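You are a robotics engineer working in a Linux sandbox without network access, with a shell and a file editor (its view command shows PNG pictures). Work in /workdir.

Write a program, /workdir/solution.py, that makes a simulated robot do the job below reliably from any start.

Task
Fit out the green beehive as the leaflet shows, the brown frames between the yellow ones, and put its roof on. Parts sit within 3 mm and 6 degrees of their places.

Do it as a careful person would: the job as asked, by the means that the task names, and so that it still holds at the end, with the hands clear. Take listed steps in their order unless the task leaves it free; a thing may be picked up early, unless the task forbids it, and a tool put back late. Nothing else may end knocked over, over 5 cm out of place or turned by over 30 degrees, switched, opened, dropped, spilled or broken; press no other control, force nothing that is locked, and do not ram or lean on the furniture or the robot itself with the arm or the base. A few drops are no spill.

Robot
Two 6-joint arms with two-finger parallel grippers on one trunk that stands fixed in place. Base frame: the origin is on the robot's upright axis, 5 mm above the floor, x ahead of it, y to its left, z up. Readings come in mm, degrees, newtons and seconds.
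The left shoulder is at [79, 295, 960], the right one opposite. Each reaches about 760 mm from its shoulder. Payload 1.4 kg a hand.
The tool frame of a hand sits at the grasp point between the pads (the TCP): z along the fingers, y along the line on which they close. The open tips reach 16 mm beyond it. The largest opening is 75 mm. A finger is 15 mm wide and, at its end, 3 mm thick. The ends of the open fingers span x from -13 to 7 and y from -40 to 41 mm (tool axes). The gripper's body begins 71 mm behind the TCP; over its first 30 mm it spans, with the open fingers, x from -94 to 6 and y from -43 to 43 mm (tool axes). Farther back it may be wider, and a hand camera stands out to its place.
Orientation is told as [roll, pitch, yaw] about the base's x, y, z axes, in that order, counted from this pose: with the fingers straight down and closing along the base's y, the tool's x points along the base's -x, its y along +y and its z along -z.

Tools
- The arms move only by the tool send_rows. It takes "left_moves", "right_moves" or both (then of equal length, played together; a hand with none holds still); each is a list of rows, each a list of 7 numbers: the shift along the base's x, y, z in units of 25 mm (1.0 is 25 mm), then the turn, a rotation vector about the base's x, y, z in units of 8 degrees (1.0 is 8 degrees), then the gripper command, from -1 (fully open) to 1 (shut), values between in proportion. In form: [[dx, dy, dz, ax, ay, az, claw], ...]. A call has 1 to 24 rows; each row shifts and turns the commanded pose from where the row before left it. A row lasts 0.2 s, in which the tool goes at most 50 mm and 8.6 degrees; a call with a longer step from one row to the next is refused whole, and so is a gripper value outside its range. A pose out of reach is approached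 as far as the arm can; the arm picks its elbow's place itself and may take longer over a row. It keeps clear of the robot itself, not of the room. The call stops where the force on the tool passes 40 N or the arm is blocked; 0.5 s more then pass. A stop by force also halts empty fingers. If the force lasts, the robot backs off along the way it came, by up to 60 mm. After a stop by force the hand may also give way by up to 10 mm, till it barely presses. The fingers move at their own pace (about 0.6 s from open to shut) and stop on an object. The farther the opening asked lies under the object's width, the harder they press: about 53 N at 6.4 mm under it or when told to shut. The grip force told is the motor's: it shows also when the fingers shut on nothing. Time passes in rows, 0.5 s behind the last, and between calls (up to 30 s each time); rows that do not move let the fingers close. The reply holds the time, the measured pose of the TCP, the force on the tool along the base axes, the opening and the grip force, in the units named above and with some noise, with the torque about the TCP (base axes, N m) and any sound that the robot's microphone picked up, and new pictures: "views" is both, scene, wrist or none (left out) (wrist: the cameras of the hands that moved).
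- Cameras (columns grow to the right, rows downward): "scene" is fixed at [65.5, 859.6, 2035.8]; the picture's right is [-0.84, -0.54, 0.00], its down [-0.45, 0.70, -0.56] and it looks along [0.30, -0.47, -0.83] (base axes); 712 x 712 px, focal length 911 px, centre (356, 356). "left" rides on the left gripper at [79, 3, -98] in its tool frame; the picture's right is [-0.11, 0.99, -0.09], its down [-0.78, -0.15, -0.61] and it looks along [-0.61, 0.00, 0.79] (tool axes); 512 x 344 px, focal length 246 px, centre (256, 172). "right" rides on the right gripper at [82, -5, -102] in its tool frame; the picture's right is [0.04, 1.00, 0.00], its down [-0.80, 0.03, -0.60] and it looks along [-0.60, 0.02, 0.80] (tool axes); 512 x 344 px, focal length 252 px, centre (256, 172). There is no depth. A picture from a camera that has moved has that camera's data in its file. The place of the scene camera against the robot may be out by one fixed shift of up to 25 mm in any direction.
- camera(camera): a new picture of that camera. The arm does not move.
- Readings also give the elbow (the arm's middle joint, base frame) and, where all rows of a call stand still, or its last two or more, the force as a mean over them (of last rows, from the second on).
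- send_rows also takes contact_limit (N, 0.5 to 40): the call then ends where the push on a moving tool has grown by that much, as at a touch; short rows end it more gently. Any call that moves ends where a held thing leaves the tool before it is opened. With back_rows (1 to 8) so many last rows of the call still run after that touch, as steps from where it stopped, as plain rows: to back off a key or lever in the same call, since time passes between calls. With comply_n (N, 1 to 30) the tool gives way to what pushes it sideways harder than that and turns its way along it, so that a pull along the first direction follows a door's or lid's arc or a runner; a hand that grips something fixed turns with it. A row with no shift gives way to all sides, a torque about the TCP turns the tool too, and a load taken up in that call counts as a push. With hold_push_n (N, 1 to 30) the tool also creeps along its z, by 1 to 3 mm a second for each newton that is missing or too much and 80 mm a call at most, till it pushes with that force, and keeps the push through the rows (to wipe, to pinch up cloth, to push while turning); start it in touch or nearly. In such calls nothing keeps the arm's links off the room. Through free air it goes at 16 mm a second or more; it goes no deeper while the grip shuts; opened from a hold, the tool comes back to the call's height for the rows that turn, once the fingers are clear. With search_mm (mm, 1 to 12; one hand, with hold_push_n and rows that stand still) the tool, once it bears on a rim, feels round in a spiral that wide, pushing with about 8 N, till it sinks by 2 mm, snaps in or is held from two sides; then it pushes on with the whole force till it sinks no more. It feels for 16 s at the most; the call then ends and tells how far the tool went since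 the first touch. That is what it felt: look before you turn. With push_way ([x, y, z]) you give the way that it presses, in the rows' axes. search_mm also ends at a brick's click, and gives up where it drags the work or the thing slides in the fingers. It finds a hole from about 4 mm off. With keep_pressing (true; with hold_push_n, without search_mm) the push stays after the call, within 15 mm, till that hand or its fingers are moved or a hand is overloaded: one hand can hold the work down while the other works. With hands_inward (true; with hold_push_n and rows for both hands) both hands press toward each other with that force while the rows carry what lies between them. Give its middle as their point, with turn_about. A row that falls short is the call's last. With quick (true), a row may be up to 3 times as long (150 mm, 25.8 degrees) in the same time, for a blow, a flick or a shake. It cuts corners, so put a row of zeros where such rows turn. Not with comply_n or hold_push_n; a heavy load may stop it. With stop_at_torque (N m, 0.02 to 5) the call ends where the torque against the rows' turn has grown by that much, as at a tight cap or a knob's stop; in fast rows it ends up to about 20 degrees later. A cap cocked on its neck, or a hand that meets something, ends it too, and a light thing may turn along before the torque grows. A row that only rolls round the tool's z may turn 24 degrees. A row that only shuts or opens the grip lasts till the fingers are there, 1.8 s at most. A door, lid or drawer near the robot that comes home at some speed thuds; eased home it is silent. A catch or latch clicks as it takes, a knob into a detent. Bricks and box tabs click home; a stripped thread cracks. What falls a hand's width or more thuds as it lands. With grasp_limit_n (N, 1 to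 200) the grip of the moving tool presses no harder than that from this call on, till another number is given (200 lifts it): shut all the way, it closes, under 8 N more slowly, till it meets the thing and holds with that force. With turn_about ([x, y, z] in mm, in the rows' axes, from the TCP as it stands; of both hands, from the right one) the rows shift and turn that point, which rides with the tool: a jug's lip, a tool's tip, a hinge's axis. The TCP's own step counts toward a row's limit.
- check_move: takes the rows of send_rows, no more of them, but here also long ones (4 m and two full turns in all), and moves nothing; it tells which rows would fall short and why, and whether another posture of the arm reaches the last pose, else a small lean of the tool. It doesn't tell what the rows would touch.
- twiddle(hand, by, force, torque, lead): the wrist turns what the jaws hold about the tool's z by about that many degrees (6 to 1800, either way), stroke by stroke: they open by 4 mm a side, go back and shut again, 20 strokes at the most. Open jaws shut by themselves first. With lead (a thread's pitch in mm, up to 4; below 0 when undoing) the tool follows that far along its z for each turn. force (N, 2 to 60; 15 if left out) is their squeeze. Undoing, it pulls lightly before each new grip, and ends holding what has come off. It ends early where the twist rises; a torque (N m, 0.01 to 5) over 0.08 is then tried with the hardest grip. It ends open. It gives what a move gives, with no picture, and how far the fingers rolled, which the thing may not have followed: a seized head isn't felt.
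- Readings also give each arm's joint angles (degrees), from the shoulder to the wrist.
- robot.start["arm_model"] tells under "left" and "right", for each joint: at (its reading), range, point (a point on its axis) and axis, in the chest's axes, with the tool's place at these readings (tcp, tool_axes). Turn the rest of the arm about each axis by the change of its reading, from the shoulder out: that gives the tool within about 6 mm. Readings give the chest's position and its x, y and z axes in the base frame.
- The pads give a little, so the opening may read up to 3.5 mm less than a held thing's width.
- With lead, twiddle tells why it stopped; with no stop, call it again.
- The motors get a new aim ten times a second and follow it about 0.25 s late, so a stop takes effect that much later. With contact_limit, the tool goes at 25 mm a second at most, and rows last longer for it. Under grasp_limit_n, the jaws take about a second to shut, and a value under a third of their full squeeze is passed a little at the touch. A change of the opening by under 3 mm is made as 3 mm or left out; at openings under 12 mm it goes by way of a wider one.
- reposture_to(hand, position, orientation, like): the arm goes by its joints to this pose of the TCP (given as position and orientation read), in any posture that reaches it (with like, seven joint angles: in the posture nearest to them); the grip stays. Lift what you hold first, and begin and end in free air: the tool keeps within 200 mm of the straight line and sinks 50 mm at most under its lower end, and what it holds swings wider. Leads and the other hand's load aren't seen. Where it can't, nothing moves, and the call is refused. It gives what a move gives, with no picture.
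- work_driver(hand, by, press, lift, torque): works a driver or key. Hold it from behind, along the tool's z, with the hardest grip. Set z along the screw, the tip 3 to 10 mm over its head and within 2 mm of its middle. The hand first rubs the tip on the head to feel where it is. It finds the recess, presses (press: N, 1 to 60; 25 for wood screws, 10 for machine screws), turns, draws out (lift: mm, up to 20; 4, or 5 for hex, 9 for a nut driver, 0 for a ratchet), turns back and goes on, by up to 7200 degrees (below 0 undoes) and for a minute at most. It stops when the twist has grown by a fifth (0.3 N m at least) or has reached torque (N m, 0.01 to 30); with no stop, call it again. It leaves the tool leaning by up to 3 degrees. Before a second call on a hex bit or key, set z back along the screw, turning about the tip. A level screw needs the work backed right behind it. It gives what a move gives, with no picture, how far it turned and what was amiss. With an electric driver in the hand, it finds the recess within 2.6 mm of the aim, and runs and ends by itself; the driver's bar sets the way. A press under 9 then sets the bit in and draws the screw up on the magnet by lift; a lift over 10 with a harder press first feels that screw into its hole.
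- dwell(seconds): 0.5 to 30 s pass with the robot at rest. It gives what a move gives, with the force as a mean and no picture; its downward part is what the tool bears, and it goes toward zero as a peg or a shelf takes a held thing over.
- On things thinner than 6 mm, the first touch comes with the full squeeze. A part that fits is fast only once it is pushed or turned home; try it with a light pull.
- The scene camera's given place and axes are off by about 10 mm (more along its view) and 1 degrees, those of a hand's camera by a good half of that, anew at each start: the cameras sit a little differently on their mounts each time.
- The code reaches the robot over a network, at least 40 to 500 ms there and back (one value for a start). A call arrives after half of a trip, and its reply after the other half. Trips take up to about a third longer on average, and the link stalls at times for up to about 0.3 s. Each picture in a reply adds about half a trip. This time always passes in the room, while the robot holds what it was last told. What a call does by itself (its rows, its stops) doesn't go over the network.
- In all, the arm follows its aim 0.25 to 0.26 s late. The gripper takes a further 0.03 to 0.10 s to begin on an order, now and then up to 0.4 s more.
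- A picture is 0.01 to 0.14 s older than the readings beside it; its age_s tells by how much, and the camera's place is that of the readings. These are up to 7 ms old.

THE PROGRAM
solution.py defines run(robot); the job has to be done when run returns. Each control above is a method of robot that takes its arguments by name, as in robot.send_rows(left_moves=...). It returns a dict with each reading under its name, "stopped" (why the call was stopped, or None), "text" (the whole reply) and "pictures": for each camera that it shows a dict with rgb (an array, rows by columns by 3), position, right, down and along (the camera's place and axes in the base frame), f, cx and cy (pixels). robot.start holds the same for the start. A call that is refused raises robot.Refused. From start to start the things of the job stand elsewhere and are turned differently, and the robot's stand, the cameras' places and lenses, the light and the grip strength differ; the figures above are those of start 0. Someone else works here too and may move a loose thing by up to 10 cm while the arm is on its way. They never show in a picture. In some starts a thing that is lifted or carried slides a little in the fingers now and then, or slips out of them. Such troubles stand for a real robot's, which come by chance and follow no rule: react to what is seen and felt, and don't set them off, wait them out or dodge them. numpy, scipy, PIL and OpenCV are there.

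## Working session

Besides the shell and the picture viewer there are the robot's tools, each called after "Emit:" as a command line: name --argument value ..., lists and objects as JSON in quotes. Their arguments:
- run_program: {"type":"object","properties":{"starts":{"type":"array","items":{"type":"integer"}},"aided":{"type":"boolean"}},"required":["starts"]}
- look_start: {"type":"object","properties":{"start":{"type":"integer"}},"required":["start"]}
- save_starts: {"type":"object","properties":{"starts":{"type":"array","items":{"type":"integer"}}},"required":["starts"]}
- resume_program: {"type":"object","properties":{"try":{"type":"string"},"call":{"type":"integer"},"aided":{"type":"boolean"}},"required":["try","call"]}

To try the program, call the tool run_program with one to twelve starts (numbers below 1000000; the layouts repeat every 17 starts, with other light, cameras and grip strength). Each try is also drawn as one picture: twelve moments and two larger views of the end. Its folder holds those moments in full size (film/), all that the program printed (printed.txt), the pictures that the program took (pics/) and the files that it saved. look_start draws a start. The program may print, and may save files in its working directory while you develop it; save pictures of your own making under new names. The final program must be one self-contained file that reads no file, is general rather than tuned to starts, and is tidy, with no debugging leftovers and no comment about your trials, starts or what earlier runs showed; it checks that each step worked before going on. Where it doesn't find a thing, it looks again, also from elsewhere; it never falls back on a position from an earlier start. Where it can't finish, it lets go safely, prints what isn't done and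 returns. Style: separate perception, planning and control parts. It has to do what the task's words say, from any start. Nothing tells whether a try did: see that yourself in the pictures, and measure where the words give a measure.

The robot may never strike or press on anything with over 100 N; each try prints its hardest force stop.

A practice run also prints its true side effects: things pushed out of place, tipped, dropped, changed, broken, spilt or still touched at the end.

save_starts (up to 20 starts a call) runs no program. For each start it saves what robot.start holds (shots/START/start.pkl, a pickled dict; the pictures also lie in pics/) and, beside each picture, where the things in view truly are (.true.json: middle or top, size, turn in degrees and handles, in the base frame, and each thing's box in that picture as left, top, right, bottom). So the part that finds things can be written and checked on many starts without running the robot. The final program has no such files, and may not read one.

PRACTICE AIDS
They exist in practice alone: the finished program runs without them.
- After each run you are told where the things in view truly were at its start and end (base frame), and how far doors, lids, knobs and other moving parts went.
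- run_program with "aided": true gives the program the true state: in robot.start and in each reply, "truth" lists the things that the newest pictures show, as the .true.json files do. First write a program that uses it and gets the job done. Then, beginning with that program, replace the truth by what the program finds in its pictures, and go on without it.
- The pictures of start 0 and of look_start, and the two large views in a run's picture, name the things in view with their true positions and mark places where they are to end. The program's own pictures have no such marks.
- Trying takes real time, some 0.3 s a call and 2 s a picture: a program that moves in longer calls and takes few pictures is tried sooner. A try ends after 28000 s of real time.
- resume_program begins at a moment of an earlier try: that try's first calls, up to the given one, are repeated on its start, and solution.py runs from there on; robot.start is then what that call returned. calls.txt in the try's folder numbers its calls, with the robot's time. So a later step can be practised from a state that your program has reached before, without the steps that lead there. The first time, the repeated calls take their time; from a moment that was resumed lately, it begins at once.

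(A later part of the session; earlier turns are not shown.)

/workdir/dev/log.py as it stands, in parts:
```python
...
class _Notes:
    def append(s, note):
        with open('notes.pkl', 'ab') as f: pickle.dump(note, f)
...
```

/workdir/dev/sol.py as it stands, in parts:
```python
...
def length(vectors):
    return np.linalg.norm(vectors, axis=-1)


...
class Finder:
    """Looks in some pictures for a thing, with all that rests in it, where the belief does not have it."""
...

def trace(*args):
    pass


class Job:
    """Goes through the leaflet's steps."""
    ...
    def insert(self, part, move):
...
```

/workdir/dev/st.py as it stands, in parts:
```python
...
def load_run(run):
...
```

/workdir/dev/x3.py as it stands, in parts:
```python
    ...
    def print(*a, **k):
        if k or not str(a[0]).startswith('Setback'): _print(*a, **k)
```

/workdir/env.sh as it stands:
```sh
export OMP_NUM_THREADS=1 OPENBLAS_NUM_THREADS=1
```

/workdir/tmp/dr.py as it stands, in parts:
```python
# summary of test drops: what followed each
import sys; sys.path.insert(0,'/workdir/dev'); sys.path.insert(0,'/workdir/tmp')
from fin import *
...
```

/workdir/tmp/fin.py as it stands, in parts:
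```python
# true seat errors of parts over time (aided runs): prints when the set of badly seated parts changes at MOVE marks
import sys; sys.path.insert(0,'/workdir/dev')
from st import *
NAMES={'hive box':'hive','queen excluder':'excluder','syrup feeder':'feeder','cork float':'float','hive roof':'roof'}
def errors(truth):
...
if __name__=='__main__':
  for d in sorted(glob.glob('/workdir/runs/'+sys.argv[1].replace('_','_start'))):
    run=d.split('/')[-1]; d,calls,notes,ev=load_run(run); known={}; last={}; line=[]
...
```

```bash
cd /workdir; cat src/g_control.py
```

```text
# ======================================================================================================
# Control
# ======================================================================================================

ROW_UNITS = np.array([25.0] * 3 + [8 * DEG] * 3)
MOST_ROWS = 24


class Setback(Exception):
    """Something did not go as planned, so the step has to be looked at anew."""


class Servo:
    """Learns where the soft, rubbing joints of an arm come to rest against their command."""

    STIFFNESS = np.array([80, 80, 80, 10, 10, 10])  # N m for a radian
    FRICTION = np.array([0.35, 0.19, 0.19, 0.086, 0.089, 0.074])  # N m
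    LOAD_FRICTION = np.array([0.1, 0.1, 0.1, 0.03, 0.03, 0.03])
    JERK = np.array([0.06, 0.1, 0.09, 0.16, 0.12, 0.12]) * DEG
    AIMING_ERROR = 0.7
    DRIFT = np.diag([1, 1, 1, 0.15 * DEG, 0.15 * DEG, 0.15 * DEG]) ** 2

    def __init__(self):
        self.belief = Belief()
        self.friction = self.belief.add(np.full(6, 0.08), 1)
        self.sag = self.belief.add(np.full(6, 0.06 * DEG), np.array([0, 0.13, 0.1, 0, 0, 0]) * DEG)
        self.drift = self.belief.add(np.zeros(6))
        self.weight = self.belief.add([0])
        self.load_middle = np.zeros(3)

    def bear(self, weight, middle=(0, 0, 0)):
        self.belief.fade(self.weight, 0, (0.25 * weight) ** 2)
        self.belief.mean[self.weight], self.load_middle = weight, np.asarray(middle, float)

    def let_drift(self, amount):
        """The robot's aim wanders off the sum of the rows, here by about so many mm."""
        self.belief.fade(self.drift, 1, self.DRIFT * amount ** 2)

    @staticmethod
    def _turns_for_tool(frames):
        """In columns: the turns of the joints that shift the tool along each axis, and turn it about each."""
        return np.linalg.pinv(joint_twists(placed(-frames[6, :3, 3]) @ frames).T)

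    @classmethod
    def scatter(cls, joints):
        """In columns: the chance errors with which a move ends, as turns of the joints."""
        return np.c_[np.diag(cls.JERK), cls.AIMING_ERROR * cls._turns_for_tool(link_frames(joints))[:, :3]]

    def _slopes(self, joints, ways):
        frames = link_frames(joints)
        levers = joint_twists(frames) @ np.r_[-Z, np.cross(Z, carry(frames[6], self.load_middle[None])[0])] / 1e3
        loads = np.abs(gravity_torques(frames) + levers * self.belief.mean[self.weight])
        lags = ways * (self.FRICTION + self.LOAD_FRICTION * loads) / self.STIFFNESS
        return np.c_[-np.diag(lags), np.eye(6), self._turns_for_tool(frames), levers / self.STIFFNESS]

    def aim(self, joints, ways, push):
        """The command that brings the joints, turning in these ways, to these angles and pushes the load down."""
        slopes = self._slopes(joints, ways)
        return joints - slopes @ self.belief.mean + slopes[:, self.weight] @ [push]

    def learn(self, joints, aim, ways):
        """Takes in where the joints that have turned in these ways through free air have come to rest."""
        belief, went = self.belief, ways != 0
        slopes, scatter = self._slopes(joints, ways)[went], self.scatter(joints)[went]
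        misses, noise = (joints - aim)[went] - slopes @ belief.mean, scatter @ scatter.T
        surprise = misses @ np.linalg.solve(slopes @ belief.cov @ slopes.T + noise, misses)
        belief.observe(slopes, misses, noise * max(1, (6 + surprise) / (6 + went.sum())))


def squares(matrices):
    return (matrices ** 2).sum((1, 2))


def eased(shares):
    return shares ** 2 * (3 - 2 * shares)


def paced(corners):
    """One set of joint angles for each row along a way, slow near its corners."""
    rows = []
    for first, last in zip(corners, corners[1:]):
        tools = link_frames(np.linspace(first, last, 9))[:, 6]
        steps = twist_of(inverse(tools[:-1]) @ tools[1:])
        count = 8 * max(length(steps[:, :3]).max() / 28, length(steps[:, 3:]).max() / (5 * DEG))
        shares = np.linspace(0, 1, 3 + int(max(count, np.abs(last - first).max() / (6 * DEG))))[1:, None]
        rows += list(first + (last - first) * eased(shares))
    return np.array(rows)


class Hand:
    """Moves one arm and its gripper, and keeps the world's postures up to date."""

    ALLOWED_TURN = 1.2 * DEG

    def __init__(self, robot, world, arm):
        self.robot, self.world, self.arm, self.name = robot, world, arm, arm.hand
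        self.servo = Servo()
        self.command, self.claw = read_tool(robot.start, self.name), -1.0
        arm.take_posture(Posture(read_joints(robot.start, self.name), FULL_GAP))
        arm.trust_reading()
        arm.camera_mount = inverse(placed(SHOULDERS[self.name]) @ self.command) \
            @ read_camera(robot.start['pictures'][self.name])

    @property
    def joints(self):
        return self.arm.posture.joints

    @property
    def gap(self):
        return self.arm.posture.gap

    def _read(self, reply):
        for name, arm in self.world.arms.items():
            joints = read_joints(reply, name)
            play = np.clip(arm.posture.play - (joints[0] - arm.posture.joints[0]) / arm.PLAY, -1, 1)
            strain = Servo.STIFFNESS * np.nan_to_num(joints - solve_joints(self.command)) * (not reply['stopped'])
            arm.take_posture(Posture(joints, reply[name + '_finger_gap'], play,
                                     strain if arm is self.arm else arm.posture.strain))

    def _rows(self, aims):
        poses = [self.command]
        for pose in link_frames(np.clip(aims, JOINT_LOW - 4 * DEG * (np.arange(6) == 2), JOINT_HIGH))[:, 6]:
            step = twist_of(inverse(poses[-1]) @ pose) / ROW_UNITS
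            poses += list(between(poses[-1], pose, 2 + int(max(length(step[:3]) / 1.9, length(step[3:]))))[1:])
        poses = np.array(poses)
        turns = Rotation.from_matrix(poses[1:, :3, :3] @ poses[:-1, :3, :3].swapaxes(1, 2)).as_rotvec()
        steps = np.c_[np.diff(poses[:, :3, 3], axis=0), turns] / ROW_UNITS
        return np.c_[steps, np.full(len(steps), self.claw)], poses[1:]

    def _send(self, aims):
        rows, poses = self._rows(np.vstack([aims, aims[-1]]))
        self.servo.let_drift(np.hypot(0.1, 0.004 * np.linalg.norm(rows[:, :3] * ROW_UNITS[:3])))
        for some in np.array_split(np.arange(len(rows)), -(-len(rows) // MOST_ROWS)):
            reply = self.robot.send_rows(**{self.name + '_moves': rows[some].tolist()})
            self.command = moved(twist_of(poses[some[-1]]))
            self._read(reply)
            if reply['stopped'] or any('out of reach' in key for key in reply):
                self._start_afresh(reply)
                raise Setback(f"the {self.name} arm was stopped: {reply['stopped'] or 'out of reach'}")

    def _start_afresh(self, reply):
        """After a stop the robot's commanded pose is unknown, so it is set to where the tool is."""
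        self.command = read_tool(reply, self.name)
        self.servo.let_drift(2)
        with suppress(self.robot.Refused):
            self._read(self.robot.reposture_to(hand=self.name, position=reply[self.name + '_position'],
                                               orientation=reply[self.name + '_orientation']))

    def follow(self, path, free=False, urge=0.0, pushes=0.0):
        """Goes through rows of joint angles, through `free` air or not.

        Each joint is led ahead by what its friction, give and play take; a sudden step needs less of that.
        """
        if not np.isfinite(path).all():
            raise Setback(f'the {self.name} arm does not reach')
        before, lead = self.joints, 1 if len(path) > 1 else 0.85
        aims, ways, marks, last_turns = [], np.zeros(6), before, before
        for joints, push in zip(path, np.broadcast_to(pushes, len(path))):
            going = np.abs(joints - marks) > 0.7 * Servo.JERK
            last_turns = np.where(going & ((joints - marks) * ways < 0), marks, last_turns)
            ways, marks = np.where(going, np.sign(joints - marks), ways), np.where(going, joints, marks)
            aim = self.servo.aim(joints, lead * ways, push)
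            aim += self.arm.GIVE * (self.arm.posture.strain - Servo.STIFFNESS * (joints - aim))
            aim[0] += abs(ways[0]) * (ways[0] + self.arm.posture.play) * self.arm.PLAY
            aims.append(aim + ways * urge)
        self._send(np.array(aims))
        if free:
            went = self.joints - last_turns
            sure = np.abs(went) > np.where(last_turns == before, 0.5 * Servo.JERK, 0.8 * DEG)
            self.servo.learn(self.joints, aims[-1], lead * np.where(sure, np.sign(went), ways * (last_turns == before)))

    def swing(self, corners):
        """Goes through free air by way of some postures."""
        self.follow(paced([self.joints, *corners]), free=True)

    def glide(self, tool, free=True):
        """Goes straight to a tool pose."""
        step = twist_of(inverse(self.arm.pose) @ tool)
        count = 4 + int(max(length(step[:3]) / 9, length(step[3:]) / (3 * DEG)))
        self.follow(self.arm.joints_for(self.arm.pose @ moved(step * eased(np.linspace(0, 1, count)[1:, None]))), free)

    def wriggle(self, tool, sway, push=0.0):
        """Goes to a tool pose, swaying by a twist so that a held part does not wedge. A push swells and fades."""
        shares = np.linspace(0, 1, MOST_ROWS)[1:]
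        twists = np.outer(shares, twist_of(inverse(self.arm.pose) @ tool)) + np.outer(np.sin(8 * np.pi * shares), sway)
        self.follow(self.arm.joints_for(self.arm.pose @ moved(twists)),
                    pushes=np.interp(shares, (0, 0.5, 0.75, 0.95), (0, push, push, min(push, 2))))

    def tug(self, tool):
        """Goes to a tool pose against a drag, by leading the joints ever farther ahead."""
        goal = ahead = self.arm.joints_for(tool)
        for _ in range(4):
            self.follow(np.linspace(self.joints, ahead, 12)[1:])
            if length((self.arm.pose - tool)[:3, 3]) < 6:
                return
            ahead = ahead + 0.7 * (goal - self.joints)

    def settle(self, tool, points, gauge, nudges=5):
        """Nudges the tool till the points that ride on it are near enough to where `tool` has them.

        The rows of `gauge` turn a miss into shares of what is allowed. Joints move in jerks, so each
        nudge moves as few as will do.
        """
        choices, urge = grid(*[(0, 1)] * 6)[:, None], np.zeros(6)
        for _ in range(nudges):
            before, pose = self.joints, self.arm.pose
            spots, axes = carry(pose, points), joint_twists(self.arm.frames(before))[:, 3:]
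            misses = np.r_[((carry(tool, points) - spots) @ gauge.T).ravel(),
                           twist_of(tool @ inverse(pose))[3:] / self.ALLOWED_TURN][:, None]
            slopes = np.c_[(self.arm.velocities(spots) @ gauge.T).reshape(6, -1), axes / self.ALLOWED_TURN].T * choices
            normal = slopes.swapaxes(1, 2) @ slopes
            turns = np.linalg.solve(normal + 1e-4 * np.trace(normal[-1]) * np.eye(6), slopes.swapaxes(1, 2) @ misses)
            left = squares(slopes @ turns - misses) + 0.3 * squares(slopes @ Servo.scatter(before))
            if np.abs(misses).max() < 1 or left.min() > 0.85 * left[0]:
                return
            turn = turns[left.argmin(), :, 0]
            self.follow((before + np.sign(turn) * np.maximum(np.abs(turn), 0.8 * Servo.JERK))[None], True, urge)
            trace('nudge', self, before, turn, urge, np.abs(misses).max())
            stuck = np.abs(self.joints - before) < 0.3 * np.abs(turn)
            urge = np.where(stuck, urge + 0.6 * Servo.JERK, 0)

    def set_gap(self, gap, push=0.0):
        self.claw = float(np.clip(1 - 2 * gap / FULL_GAP, -1, 1))
        self.follow(np.tile(self.joints, (4, 1)), pushes=push)

    def release(self, gap, push):
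        """Stops straining against the held part, but for a light push that keeps it down, and opens."""
        self.servo.bear(0)
        self.follow(self.joints[None], pushes=push)
        self.set_gap(gap, push)


def sway_of(part, axis):
    """The twist of the tool that turns a held part a little about one of its own axes."""
    return adjoint(part.local_pose) @ np.r_[0, 0, 0, axis * min(2.5 * DEG, 2 / part.shape.radius)]


def pull_out(hand, part, way, sway_axis):
    tool = placed(way) @ hand.arm.pose
    if sway_axis is None:
        hand.glide(tool)
    else:
        hand.wriggle(tool, sway_of(part, sway_axis))


class Insertion:
    """Brings a held part straight into its seat. Before each gate it lines the part up without touching.

    Offsets are told from the seat, along the two axes across the way in and along the way out.
    """

    STROKE, STEP = 6.0, 32.0

    def __init__(self, hand, part, seat, watch):
        self.hand, self.part, self.seat, self.watch = hand, part, seat, watch
        self.own_axes = np.array([X, np.cross(seat.way_out, X), seat.way_out])
        self.random = np.random.default_rng()

    @property
    def goal(self):
        return self.seat.pose_for(self.part, self.hand.world)

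    @property
    def axes(self):
        return self.own_axes @ self.seat.pose(self.hand.world)[:3, :3].T

    def offsets(self, points):
        return (carry(self.part.pose, points) - carry(self.goal, points)) @ self.axes.T

    def tool(self, left, aside=(0, 0)):
        return placed(np.r_[aside, left] @ self.axes) @ self.goal @ inverse(self.part.local_pose)

    def section(self, gate):
        """The corners, on the part, of the section that enters the gate."""
        heights = self.part.corners @ self.own_axes[2]
        return self.part.corners[heights < heights.mean()] + gate.depth * self.part.scale * self.own_axes[2]

    def run(self):
        """A part that has just gone in may seem a little short of home; without the hand that shows better."""
        gates = () if self.seat.has_taken(self.part, self.hand.world) else self.seat.gates
        for gate in gates:
            self._enter(gate)
        self._go_home()
        if not self._is_home(3 if gates else 1.3):
            raise Setback(f'the {self.part.name} does not go home')
        if self.seat.roomy:
            self._centre()

    def withdraw(self):
        """Leaves the seat. A part that the cameras have lost may hang low, so it is lifted some more."""
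        way_out = self.seat.exit(self.hand.world)
        done = self.offsets(self.part.corners)[:, 2].min()
        pull_out(self.hand, self.part, unit(way_out) * max(length(way_out) - done, 0),
                 self.own_axes[1] if self.seat.guided else None)
        if self.part.misses:
            self.hand.glide(placed(25 * Z) @ self.hand.arm.pose)

    def _look(self):
        """A part that seems askew is not turned straight here, where it would take its neighbours along."""
        self.watch()
        if not self.seat.tight and length(twist_of(inverse(self.goal) @ self.part.pose)[3:]) > 5 * DEG:
            raise Setback(f'the {self.part.name} hangs askew')

    def _is_home(self, allowance=1.3):
        left = self.offsets(self.part.corners)[:, 2]
        return (left.mean() + left.min()) / 2 < allowance

    def _is_beside(self):
        *aside, left = self.offsets(self.part.corners).mean(0)
        return self.seat.tight and np.hypot(*aside) > 2.5 and left > 0.8 * self.seat.depth * self.part.scale

    def _go_home(self):
        """The push grows as far as the seat bears it, unless it shoves the hive along.

        A level push comes of aiming deeper. A tight part is only twisted, since tipping would prise it out.
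        """
        hive, down = self.hand.world['hive'], self.seat.way_out[2]
        place, sway = hive.middle, sway_of(self.part, self.own_axes[2 if self.seat.tight else 1])
        for force in [None] * (not self.seat.guided and not self.seat.tight) + list(self.seat.pushes):
            if self._is_home() or self._is_beside() or length(hive.middle - place) > 8:
                return
            if force is None:
                self._advance(-1.5)
            else:
                self.hand.wriggle(self.tool(-2.5 - 3 * force * (1 - down)), sway, force * down)
            self._look()
            trace(f'home {force}', self, self.part.corners)

    def _centre(self):
        """Brings a part with much play to the middle of its seat."""
        corners = self.part.corners
        for _ in range(3):
            if length(self.offsets(corners).mean(0) / (1.5, 1.5, 3)) < 1:
                return
            self.hand.settle(self.tool(0.5), carry(self.part.local_pose, corners), self.axes / [[0.9], [0.9], [1.5]])
            self._look()
            trace('centred', self, corners)

    def _advance(self, left, aside=(0, 0)):
        start = self.offsets(self.part.corners)[:, 2].mean()
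        for stop in np.linspace(start, left, 2 + int(max(start - left, 0) / self.STEP))[1:]:
            self.hand.glide(self.tool(stop, aside), free=stop > 0)
            if length(self.offsets(self.part.corners).mean(0) - (*aside, max(stop, 0))) > 12:
                trace('caught', self, self.part.corners)
                raise Setback(f'the {self.part.name} catches on something')

    def _enter(self, gate):
        """Each stroke that fails tells where the gate is less likely to be, and how strokes veer."""
        distance, section = gate.distance * self.part.scale, self.section(gate)
        hover, veers = 4 + 0.012 * length(np.ptp(section, axis=0)), [(0, 0)]
        places = self.random.standard_t(2, (300, 2)).clip(-6, 6) * 0.5 * min(gate.play)
        places, odds = np.vstack([(0, 0), places, -places]) + (0, gate.porch), np.ones(601)

        def fitting(aims):
            return np.exp(-(((places - aims) / gate.play) ** 4).sum(-1))

        for failed in range(9):
            aim = places[(fitting(places[:, None]) @ odds - length(places - places[0])).argmax()] - np.mean(veers, 0)
            self._advance(distance + hover, aim)
            self._look()
            trace(f'hover {distance:.1f} aim {aim.round(1)}', self, section)
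            stroke, aim = self._line_up(section, np.r_[aim, distance], hover, gate.play)
            trace(f'lined {aim.round(1)}', self, section)
            self._thrust(stroke, section, distance - 3)
            self._look()
            trace('stroke', self, section)
            landed = self.offsets(section)[:, :2].mean(0)
            astray = (np.abs(landed - places[0]) - gate.play).max()
            if self.seat.tight and astray < 0.9:  # it may be stuck in the very mouth of its hole
                self._go_home()
            if astray < 2.5 and self._coax(gate, twisting=failed > 0 and not self.seat.tight):
                return
            veers.append(np.clip(landed - aim, -3, 3) / 2)
            odds *= 1 - 0.65 * fitting(aim + veers[-1])
        raise Setback(f'the {self.part.name} does not go in')

    def _coax(self, gate, twisting):
        """Whether the part is through the gate, or slips through as it is swayed and twisted there."""
        section, inside = self.section(gate), gate.distance * self.part.scale - 1.8
        sway, twist = (self.own_axes[1], 0), (self.own_axes[2], 1)
        means = [twist] * (twisting and not gate.porch)
        if gate.porch and self.offsets(section)[:, 2].max() < inside:
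            self.hand.glide(self.tool(self.offsets(section)[:, 2].mean() - 1, (0, -2)), free=False)
            trace('lowered', self, section)
            means, inside = [sway, twist], inside - 2 * gate.porch
        for axis, push in means:
            offsets = self.offsets(section)
            if offsets[:, 2].max() > inside:
                self.hand.wriggle(self.tool(inside - 3 - 2.5 * gate.porch, offsets[:, :2].mean(0)),
                                  sway_of(self.part, axis), push)
                self._look()
                trace(f'coaxed {push}', self, section)
        return self.offsets(section)[:, 2].max() < inside

    def _thrust(self, stroke, section, enough):
        """Turns the joints by the stroke, and once more with some urge if friction has left them short."""
        goal = self.hand.joints + stroke
        for urge in (0, 3 * Servo.JERK):
            rest = (goal - self.hand.joints) * (stroke != 0)
            self.hand.follow(self.hand.joints + np.linspace(0, rest, 4)[1:], urge=urge)
            if self.offsets(section)[:, 2].max() < enough:
                return

    def _line_up(self, section, entry, hover, play):
        """Returns the turn of the joints that takes the section through the gate, and where it will enter."""
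        turn, drift = self._plain_stroke(carry(self.part.pose, section))
        across = np.c_[np.eye(2), drift]
        gauge = np.vstack([across / (0.4 * np.c_[play].T + 0.1), Z / 2.5]) @ self.axes
        self.hand.settle(self.tool(entry[2] + hover, entry[:2] - hover * drift),
                         carry(self.part.local_pose, section), gauge, 9)
        offset = self.offsets(section).mean(0) - entry * Z
        return turn * (offset[2] + self.STROKE), across @ offset

    def _plain_stroke(self, spots):
        """The turn of as few joints as will move the spots a mm inward, and how far they drift meanwhile."""
        choices = grid(*[(0, 1)] * 6)[1:, None]
        motions = self.hand.arm.velocities(spots) @ self.axes.T
        common = motions.mean(1)
        slopes = np.c_[common, 3 * (motions - common[:, None]).reshape(6, -1)].T * choices
        wanted = np.r_[-Z, np.zeros(spots.size)][:, None]
        turns = np.linalg.solve(slopes.swapaxes(1, 2) @ slopes + 250 * np.eye(6), slopes.swapaxes(1, 2) @ wanted)
        stray = slopes[:, :2] @ Servo.scatter(self.hand.joints)
        turn = turns[(12 * squares(slopes @ turns - wanted) + squares(stray) + 0.5 * squares(choices)).argmin(), :, 0]
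        motion = turn @ common
        return turn / -motion[2], motion[:2] / -motion[2]
```

```bash
cd /workdir; grep -n "trace(" src/*.py | grep -v "^src/h_job\|^src/g_control"; cat dev/tr.py | head -80; cat dev/log.py
```

```text
src/d_vision.py:770:            trace('examine', f'{support.share:.2f}/{support.expected:.0f} {seated.share:.2f}/{seated.expected:.0f}')
src/d_vision.py:817:            trace('shifted?', thing.name, len(pictures), found, (thing.middle - was).round())

_U = np.array([1, 1, 1, DEG, DEG, DEG])
_OUT = open('trace.txt', 'w', buffering=1)
def _p(*a): print(*a, file=_OUT)
def _f(v): return '[' + ' '.join(f'{x:.1f}' for x in np.ravel(v)) + ']'
def _miss(part, goal):
    m = placed(part.shape.middle * part.scale); return _f(twist_of(inverse(goal @ m) @ part.pose @ m) / _U)
def _now(): return round(next(c[2]['time'] for c in ROBOT.calls[::-1] if isinstance(c[2], dict) and 'time' in c[2]))
_W0 = _time.time()
def trace(what, *a):
    n = len(ROBOT.calls) - 1; tilt = lambda g: f"{g.arm.hand[0]}{np.degrees(np.arctan2(-g.tool[2,0],-g.tool[2,2])):.0f} w{g.width:.0f} {_f(carry(g.tool, PAD_MIDDLE[None]))}"
    if what == 'nudge': EVENTS.append((n, what, a[0].name, a[1], a[2], a[3], a[0].joints - a[1], a[4]))
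    elif a and isinstance(a[0], Insertion):
        o = a[0].offsets(a[1]); t = twist_of(inverse(a[0].seat.pose(a[0].hand.world)) @ a[0].part.pose @ inverse(a[0].goal) @ a[0].seat.pose(a[0].hand.world))[3:] / DEG
        EVENTS.append((n, what, SEATS.index(a[0].seat), o, t))
        _p(n, '   ', what, _f(o.mean(0)), _f(t), f'max {o[:, 2].max():.1f}', '' if 'lined' in what else LAST[0])
    elif what == 'move': m = a[0]; _p(n, 'MOVE', m and (m.part.name, tilt(m.grip), round(float(m.cost), 1), 'seat' if m.seat else tilt(m.taker) if m.taker else 'haul' if m.hauled else 'table'), 'cpu', round(_time.process_time()), 'sim', _now(), 'wall', round(_time.time() - _W0))
    elif what in ('before grasp', 'lifted'): _p(n, '  ', what, _f(twist_of(inverse(a[1].arm.pose) @ a[0].pose @ a[1].tool) / _U), 'gap', a[1].arm.posture.gap, LAST[0])
    elif what == 'seated': _p(n, '  SEATED', a[0].name, _miss(a[0], a[1].pose_for(a[0], a[2])), LAST[0])
    else: _p(n, what, *a)
    if what in ('move', 'SETBACK'): _dump()
LAST = ['']
_follow = Eyes._follow
def _logged_follow(self, pictures, needed):
    before = _zlib.compress(pickle.dumps(state_of(self.world)), 1); s = _follow(self, pictures, needed)
    for p in pictures: NOTES.append((p.call, getattr(p.carrier, 'hand', 'scene'), before, self.world.belief.mean.copy(), {h: vars(q) for h, q in p.postures.items()}, p.surface_mean))
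    LAST[0] = ' '.join(f'{t.name[:5]}:' + ','.join(f'{f[t].share*100:.0f}/{f[t].expected:.0f}' if t in f else '-' for f in s) for t in self.world.things if t in needed or support_for([t], s).under(.45))
    return s
_shoot, _develop = Eyes.shoot, Eyes.develop
def _shoot2(self, camera): return {**_shoot(self, camera), 'call': len(ROBOT.calls) - 1}
def _develop2(self, shot): p = _develop(self, shot); p.call = shot['call']; return p
Eyes.shoot, Eyes.develop = _shoot2, _develop2
Eyes._follow = _logged_follow
def state_of(W):
    ref = lambda p: None if p is None else p.hand if isinstance(p, ArmModel) else W.things.index(p)
    return dict(mean=W.belief.mean, cov=W.belief.cov[np.triu_indices(len(W.belief.mean))], things=[(t.name, ref(t.parent), t.anchor, t.misses) for t in W.things], table=W.table, scene=W.scene_camera.anchor,
                arms={h: (a.posture.joints, a.posture.gap, a.posture.play, a.camera_mount, a.posture.strain) for h, a in W.arms.items()})
import pickle, time as _time, traceback, zlib as _zlib
class _Logged:
    def __init__(s, robot):
        s.robot, s.start, s.Refused, s.calls = robot, robot.start, robot.Refused, [('start', {}, s.slim(robot.start))]
    @staticmethod
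    def slim(r):
        r = dict(r); r['pictures'] = {c: {k: v for k, v in p.items() if k != 'rgb'} for c, p in (r.get('pictures') or {}).items()}; r['wall'] = _time.time(); return r
    def __getattr__(s, name):
        def call(**kw):
            try: r = getattr(s.robot, name)(**kw)
            except s.Refused as e:
                s.calls.append((name, kw, str(e))); print('REFUSED', name, e); raise
            s.calls.append((name, kw, s.slim(r)))
            if r.get('heard') or r.get('stopped'): trace('HEARD/STOPPED', r.get('heard'), r.get('stopped'))
            if r.get('time', 0) > SIM_LIMIT: raise SystemError('sim limit')
            return r
        return call
class _Notes:
    def append(s, note):
        with open('notes.pkl', 'ab') as f: pickle.dump(note, f)
_run = run
NOTES, EVENTS, SIM_LIMIT = _Notes(), [], 6000
def _dump(): pickle.dump(dict(calls=ROBOT.calls, events=EVENTS), open('log.pkl', 'wb'))
def run(robot):
    global ROBOT
    np.set_printoptions(precision=2, suppress=True, linewidth=170)
    ROBOT = _Logged(robot)
    try: _run(ROBOT)
    except Exception: trace('CRASH', traceback.format_exc()); print(traceback.format_exc()[-300:])
    finally:
        _dump(); print('calls', len(ROBOT.calls), 'cpu', round(_time.process_time()), 'rss', __import__('resource').getrusage(0).ru_maxrss // 1000)
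```

```bash
cd /workdir; . ./env.sh; for r in 131 132 113 117; do echo == $r; grep -n "SETBACK\|sought\|hauled" runs/026_start$r/trace.txt | cut -c1-160; done; echo; grep -n "float" runs/025_start105/trace.txt | cut -c1-200
```

```text
== 131
146:700 SETBACK the honey frame is not where it was
147:710 sought hive 0.77/1116 True [524.  73.  74.]
148:717 sought honey frame 0.70/271 True [240. 473. 186.]
199:929 sought vent slide 0.71/67 True [472.  -1.  54.]
203:939 SETBACK the roof is not where it was
205:956 sought vent slide 0.73/67 True [473.  -1.  54.]
218:1016 sought landing board 0.85/80 True [429. 101.  19.]
221:1025 sought vent slide 0.73/43 True [473.  -1.  54.]
== 132
63:299 sought float 0.58/56 False [513. 124.  88.]
65:308 sought float 0.63/114 True [513. 123.  88.]
69:322 SETBACK the excluder is not where it was
70:331 sought excluder 0.70/297 True [628. -64. 181.]
77:354 SETBACK the excluder catches on something
171:718 sought entrance slide 0.84/90 True [394. 213.  50.]
174:726 sought vent slide 0.82/58 True [430. 118.  50.]
207:877 sought vent slide 0.81/61 True [430. 119.  50.]
223:942 sought vent slide 0.78/62 True [429. 118.  50.]
== 113
5:106 hauled [-2.3 -0.4 -0.   0.  -0.   0.8]
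29:178 sought landing board 0.69/53 True [461. -40.  19.]
103:514 sought float 0.62/51 True [ 552. -184.   96.]
178:758 sought landing board 0.62/55 False [461. -40.  19.]
180:769 sought landing board 0.57/114 False [461. -40.  19.]
202:852 sought entrance slide 0.81/68 True [476. -40.  54.]
204:861 sought crown board 0.84/404 True [ 309. -340.   13.]
219:929 SETBACK the feed bung is not where it was
258:1142 sought vent slide 0.77/50 True [ 467. -151.   54.]
== 117
133:597 sought brood frame 0.59/224 False [573. -31.  74.]
135:607 sought brood frame 0.67/437 True [574. -31.  74.]
184:826 sought float 0.47/41 False [ 473. -106.   84.]
186:835 sought float 0.64/105 True [ 473. -106.   84.]
189:848 sought excluder 0.59/158 False [503. -84.  69.]
191:857 sought excluder 0.70/306 True [503. -84.  69.]
194:867 sought brood frame 0.59/192 False [549. -49.  74.]
196:877 sought brood frame 0.67/341 True [549. -49.  74.]
199:889 sought brood frame 0.55/210 False [574. -31.  74.]
201:900 sought brood frame 0.62/360 True [574. -31.  74.]
204:910 sought honey frame 0.61/130 False [524. -69.  74.]
206:920 sought honey frame 0.71/249 True [524. -69.  74.]
209:928 sought honey frame 0.69/227 True [600. -11.  74.]
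225:998 SETBACK the feed bung is not where it was
267:1200 sought landing board 0.85/53 True [517.  38.  17.]
270:1211 sought entrance slide 0.79/31 True [524.  27.  48.]
273:1219 sought vent slide 0.71/40 True [445. -30.  47.]

86:436 MOVE ('float', 'r44 w12 [0.0 0.0 68.1]', 1.9, 'seat') cpu 130 sim 798 wall 1174
87:452    before grasp [-0.5 -0.4 1.1 0.1 -0.1 0.1] gap 34.3 float:82/140
88:455    lifted [-1.3 0.2 0.8 0.2 0.0 0.0] gap 10.9 float:78/123
90:468     hover 80.7 aim [0. 0.] [-1.1 1.1 80.9] [0.4 0.2 -0.0] max 81.3 hive:79/390,84/337 float:80/110,76/33
92:476     stroke [-0.5 0.6 73.6] [0.1 -0.1 -0.0] max 73.7 hive:80/419,83/334 float:78/94,74/18
93:481     home None [-0.0 1.2 0.4] [0.2 -0.1 0.0] max 0.5 hive:85/239,84/279 float:-,-
95:486   SEATED float [0.5 0.6 0.0 -0.0 -0.0 0.0] hive:82/352,84/316 feede:71/42,80/36
189:862 sought float 0.64/43 True [570.   0.  92.]
190:862   SEATED float [-1.6 0.9 -0.0 -0.1 -0.1 0.0] hive:76/393,81/469,85/319 feede:62/52,68/29,76/26
```

```bash
cd /workdir; . ./env.sh; cat > tmp/flo.py <<'E'
import sys; sys.path.insert(0,'/workdir/dev'); sys.path.insert(0,'/workdir/tmp')
from fin import *
for d in sorted(glob.glob('/workdir/runs/'+sys.argv[1].replace('_','_start'))):
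    run=d.split('/')[-1]; d,calls,notes,ev=load_run(run); out=[]; last=None
    for i,c in enumerate(calls):
        tr=c[2].get('truth') if isinstance(c[2],dict) else None
        if tr and any(t['name']=='hive box' for t in tr):
            e=errors(tr)
            if 3 in e and 4 in e and length(e[4][:3])<8:
                rel=(e[4]-e[3])[:3]
                if last is None or length(rel-last)>1.6: out.append(f"{i}:{rel.round(1).tolist()}"); last=rel
                fin=(i,rel.round(1).tolist(),e[4].round(1).tolist())
    print(run,*out[:5],'END',fin); load_run.cache_clear()
E
python tmp/flo.py '025_*'; python tmp/flo.py '026_*'
```

```text
025_start105 479:[-0.2, -1.0, 0.1] 842:[1.7, -1.5, 0.1] END (898, [1.7, -1.5, 0.1], [2.0, -3.0, 0.1, 0.0, 0.0])
025_start113 471:[0.1, -1.0, 0.1] END (931, [0.1, -1.0, 0.1], [0.2, 0.4, 0.4, 0.0, 0.0])
025_start117 317:[0.0, 0.0, 0.0] END (1064, [0.0, 0.0, 0.0], [0.1, -0.3, -0.1, 0.0, 0.0])
025_start120 351:[0.0, 0.0, 0.1] END (1018, [0.5, -0.9, 0.1], [1.6, -2.2, -0.2, -1.0, 0.0])
025_start121 403:[-0.5, -1.3, 0.1] END (718, [-0.5, -1.3, 0.1], [0.1, -0.7, 1.0, -1.0, 0.0])
025_start122 356:[0.0, 0.0, 0.1] END (773, [0.0, 0.0, 0.1], [-0.5, 1.0, 0.1, 0.0, 0.0])
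025_start123 376:[0.4, 0.9, 0.1] END (714, [0.0, 0.0, 0.1], [0.6, 1.9, 0.2, 0.0, 0.0])
025_start124 441:[1.3, 0.6, 0.0] END (914, [0.9, -0.3, 0.0], [1.1, 0.0, -0.3, 0.0, 0.0])
025_start125 500:[-1.3, -3.9, 3.0] 504:[-0.2, -2.2, 0.0] END (1139, [-1.1, -1.7, 0.0], [-0.4, -2.3, -0.0, 0.0, 0.0])
025_start126 328:[0.0, 0.0, 0.1] END (769, [0.0, 0.0, 0.1], [0.5, 0.1, -0.4, 0.0, 0.0])
025_start127 374:[1.0, 0.3, 0.1] END (819, [0.0, 0.0, 0.1], [0.4, -0.1, 0.0, 0.0, 0.0])
025_start128 325:[0.0, 0.0, 0.1] END (716, [0.9, 1.1, 0.1], [1.0, 1.9, 0.5, 0.0, 0.0])
026_start113 497:[-1.0, -0.1, 1.1] 500:[0.1, -1.0, 0.1] END (925, [0.1, -1.0, 0.1], [0.2, 0.4, 0.4, 0.0, 0.0])
026_start117 306:[0.6, 0.8, 1.0] 310:[-0.8, 0.6, 0.0] END (1031, [0.0, 0.0, 0.0], [0.7, 0.5, -0.1, 0.0, 0.0])
026_start129 383:[-0.3, 1.0, 1.1] 670:[-1.5, 1.7, 0.1] END (695, [-1.5, 1.7, 0.1], [-0.8, -0.2, -0.8, 0.0, 0.0])
026_start130 395:[0.1, -1.0, 1.1] END (783, [-0.9, -1.1, 0.1], [-0.5, -0.2, 0.4, 0.0, 0.0])
026_start131 371:[1.2, 0.7, 0.1] END (806, [1.5, 1.6, 0.1], [2.1, 0.2, -0.4, 0.0, 0.0])
026_start132 282:[0.9, -0.4, 0.0] END (802, [0.0, 0.0, 0.0], [0.8, -0.4, 0.1, 0.0, 0.0])
026_start133 338:[0.9, -1.1, 2.0] 342:[0.9, -1.1, 0.0] 709:[0.1, 1.0, 2.0] 731:[0.0, 0.0, 0.0] END (806, [0.0, 0.0, 0.0], [0.2, -0.5, -0.1, -3.0, 0.0])
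026_start134 285:[0.2, -1.4, 0.0] END (823, [0.2, -1.4, 0.0], [0.9, -0.9, -0.1, 1.0, 0.0])
026_start135 392:[0.9, -0.5, 0.0] END (783, [2.2, -0.0, 0.0], [1.8, -0.9, -0.2, 0.0, 0.0])
026_start136 348:[0.8, -1.1, 1.1] 720:[0.0, 0.0, 0.1] END (840, [0.0, 0.0, 0.1], [0.5, -1.4, -0.2, -1.0, 0.0])
026_start137 373:[-0.4, 0.9, 0.1] 439:[0.4, -0.9, 0.1] END (833, [1.3, -0.4, 0.1], [1.1, 0.9, -0.2, -1.0, 0.0])
026_start138 381:[0.2, -1.0, 0.1] END (749, [0.2, -1.0, 0.1], [0.0, 0.2, 1.0, 0.0, 0.0])
```

```bash
cd /workdir; sed -n 690,817p src/d_vision.py; cat dev/lint.py
```

```text
    def _find_holder(self, finder):
        """The holder looks much like a shadow, so it is sought only right under the row of slides."""
        slides = self._slides()
        if len(slides) < 2:
            return False
        first, second = (slide.middle * (1, 1, 0) for slide in slides)
        headings = np.arctan2(*(second - first)[1::-1]) + np.array([0, np.pi])
        if not finder.find_at(placed((first + second) / 2) @ turned(2, headings) @ placed(5 * Y)):
            return False
        for slide in slides:
            slide.put(slide.pose, (1, 1, 0.7, 1, 1, 2), finder.thing)
        return True


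class Eyes:
    """Takes pictures and keeps the belief up to date with them."""

    def __init__(self, robot, world):
        self.robot, self.world, self.tracker = robot, world, Tracker(world)
        told = world.base.pose @ read_camera(robot.start['pictures']['scene'])
        world.scene_camera.put(told, (14, 14, 18, 0.8, 0.8, 0.8), world.base)
        self.palettes, self.unseen = {}, set()

    def learn_colours(self, pictures):
        for carrier in {picture.carrier for picture in pictures}:
            taken = [picture for picture in pictures if picture.carrier is carrier]
            self.palettes[carrier] = find_palette(self.world, taken)
            for picture in taken:
                picture.surface_mean[2:] = self.palettes[carrier][2:]

    def shoot(self, camera):
        postures = {hand: arm.posture for hand, arm in self.world.arms.items()}
        return {**self.robot.camera(camera=camera)['pictures'][camera], 'camera': camera, 'postures': postures}

    def develop(self, shot):
        arm = self.world.arms.get(shot['camera'])
        carrier, mount = (arm, arm.camera_mount) if arm else (self.world.scene_camera, np.eye(4))
        picture = Picture(shot, carrier, mount, shot['postures'], self.palettes.get(carrier, SURFACE_MEAN))
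        with self.world.at(picture.postures):
            picture.mark_robot(self.world)
            picture.learn_table_colour(self.world)
        return picture

    def picture(self, camera):
        return self.develop(self.shoot(camera))

    def look(self, arms, needed=()):
        """Takes in pictures from the arms' cameras. The needed things are sought harder than the others."""
        pictures = [self.picture(arm.hand) for arm in arms]
        findings, strays = self._follow(pictures, needed), []
        for thing in self.world.known():
            support = support_for([thing], findings)
            if any(support_for([thing], [each]).is_lacking for each in findings):
                thing.misses += 1
            elif support.share > 0.55:
                thing.misses = 0
            if thing.parent is None and thing.misses < 4 and support.under(0.58 if thing in needed else 0.4):
                strays.append(thing)
        if strays:
            self._find_shifted(strays, pictures + [self.picture('scene')])

    def check_table(self):
        """Lets the scene camera tell what has been moved. It is too far off to refine the rest."""
        picture, start = self.picture('scene'), self.world.save()
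        supports = self.tracker.absorb(picture)
        self.world.restore(start)
        unseen = {thing for thing, support in supports.items() if thing.parent is None and support.under(0.35)}
        self._find_shifted(unseen - self.unseen, [picture])
        self.unseen = unseen

    def examine(self, thing, pictures, seat=None):
        """Returns the thing's Support. It counts as in the seat unless the pictures clearly say otherwise."""
        world, start = self.world, self.world.save()
        support = support_for([thing], self._follow(pictures, thing.stack))
        if seat:
            elsewhere = world.save()
            world.restore(start)
            thing.put(seat.pose_for(thing, world), np.zeros(6), world[seat.host])
            thing.stir(1)
            seated = support_for([thing], self._follow(pictures, thing.stack[1:]))
            trace('examine', f'{support.share:.2f}/{support.expected:.0f} {seated.share:.2f}/{seated.expected:.0f}')
            if not support.beats(seated):
                return seated
            world.restore(elsewhere)
        return support

    def search(self, thing, pictures, reach):
        """Whether the pictures, and one from the scene camera, show the thing in a new place."""
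        pictures = pictures + [self.picture('scene')]
        return thing.parent is None and Finder(self.tracker, thing, pictures, GOOD).find_shifted() \
            or self.search_round(thing, pictures, thing.middle, reach)

    def search_round(self, thing, pictures, spot, reach):
        return FallenFinder(self.tracker, thing, pictures, GOOD).find_lying(around(spot, reach))

    def search_hand(self, thing, pictures):
        return HeldFinder(self.tracker, thing, pictures + [self.picture(thing.parent.hand)], GOOD).find_turned()

    def doubtful(self, things, pictures):
        """Those of the things that fit the pictures badly, or hardly show in them though nothing covers them."""
        findings = self._follow(pictures, ())
        supports = {thing: support_for([thing], findings) for thing in things}
        return [thing for thing, support in supports.items()
                if support.under(FAIR) or support.expected < 25 and not self.world.is_covered(thing)]

    def _follow(self, pictures, needed):
        """What the tracker finds in each picture. Needed things that fit badly may have slid, seldom by much."""
        world, start = self.world, self.world.save()
        findings, best = [self.tracker.absorb(picture) for picture in pictures], world.save()
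        for amount, share, margins in ((3, FAIR + 0.03, (0.08, 8)), (10, POOR + 0.05, (0.15, 14))):
            slid = [thing for thing in needed if any(support_for([thing], [each]).under(share) for each in findings)]
            if slid:
                world.restore(start)
                for thing in slid:
                    thing.stir(amount)
                worst_first = np.argsort([support_for(slid, [each]).merit for each in findings])
                trial = {i: self.tracker.absorb(pictures[i]) for i in worst_first}
                trial = [trial[i] for i in sorted(trial)]
                if support_for(slid, trial).beats(support_for(slid, findings), *margins):
                    findings, best = trial, world.save()
        world.restore(best)
        return findings

    def _find_shifted(self, things, pictures):
        for thing in things:
            was = thing.middle
            found = Finder(self.tracker, thing, pictures).find_shifted()
            trace('shifted?', thing.name, len(pictures), found, (thing.middle - was).round())
import ast,sys,builtins
src=open('/workdir/dev/sol.py').read(); t=ast.parse(src)
defs=set(dir(builtins)); used={}
for n in ast.walk(t):
    if isinstance(n,(ast.FunctionDef,ast.ClassDef)): defs.add(n.name)
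    elif isinstance(n,ast.arg): defs.add(n.arg)
    elif isinstance(n,ast.alias): defs.add((n.asname or n.name).split('.')[0])
    elif isinstance(n,ast.ExceptHandler) and n.name: defs.add(n.name)
    elif isinstance(n,ast.Name):
        if isinstance(n.ctx,ast.Store): defs.add(n.id)
        else: used.setdefault(n.id,n.lineno)
print('undefined',{k:v for k,v in used.items() if k not in defs})
attrs={n.attr for n in ast.walk(t) if isinstance(n,ast.Attribute) and isinstance(n.ctx,ast.Load)}
print('unused',[d for d in defs-set(dir(builtins)) if d not in used and d not in attrs and not d.startswith('__')])
print('long',[i+1 for i,l in enumerate(src.split('\n')) if len(l)>120], 'lines',src.count('\n'))
```

```bash
cd /workdir; . ./env.sh; cat > build.py <<'E'
import sys,glob,re
s=''.join(open(f).read() for f in sorted(glob.glob('/workdir/src/*.py')))
open('/workdir/dev/sol.py','w').write(s)
if 'final' in sys.argv[1:] or 'bare' in sys.argv[1:]:
    s=s.replace("def trace(*args):\n    pass\n\n\n","")
    s=re.sub(r"(?m)^ +trace\(.*\)\n","",s)
    s=s.replace("            was = thing.middle\n            found = Finder(","            Finder(")
    assert 'trace(' not in s.replace('np.trace(','')
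    compile(s,'solution.py','exec')
    open('/workdir/dev/final.py','w').write(s)
if len(sys.argv)>1 and 'bare' not in sys.argv[1:]:
    for f in sys.argv[1:]:
        if f!='final': s+='\n\n'+open('/workdir/dev/'+f+'.py').read()
    open('/workdir/solution.py','w').write(s)
E
python build.py bare; diff dev/sol.py dev/final.py | grep '^[<>]' | grep -v "trace("; python build.py log tr; wc solution.py
```

```text
<             was = thing.middle
<             found = Finder(self.tracker, thing, pictures).find_shifted()
>             Finder(self.tracker, thing, pictures).find_shifted()
<     pass
< 
< 
  3224  18823 166169 solution.py
```

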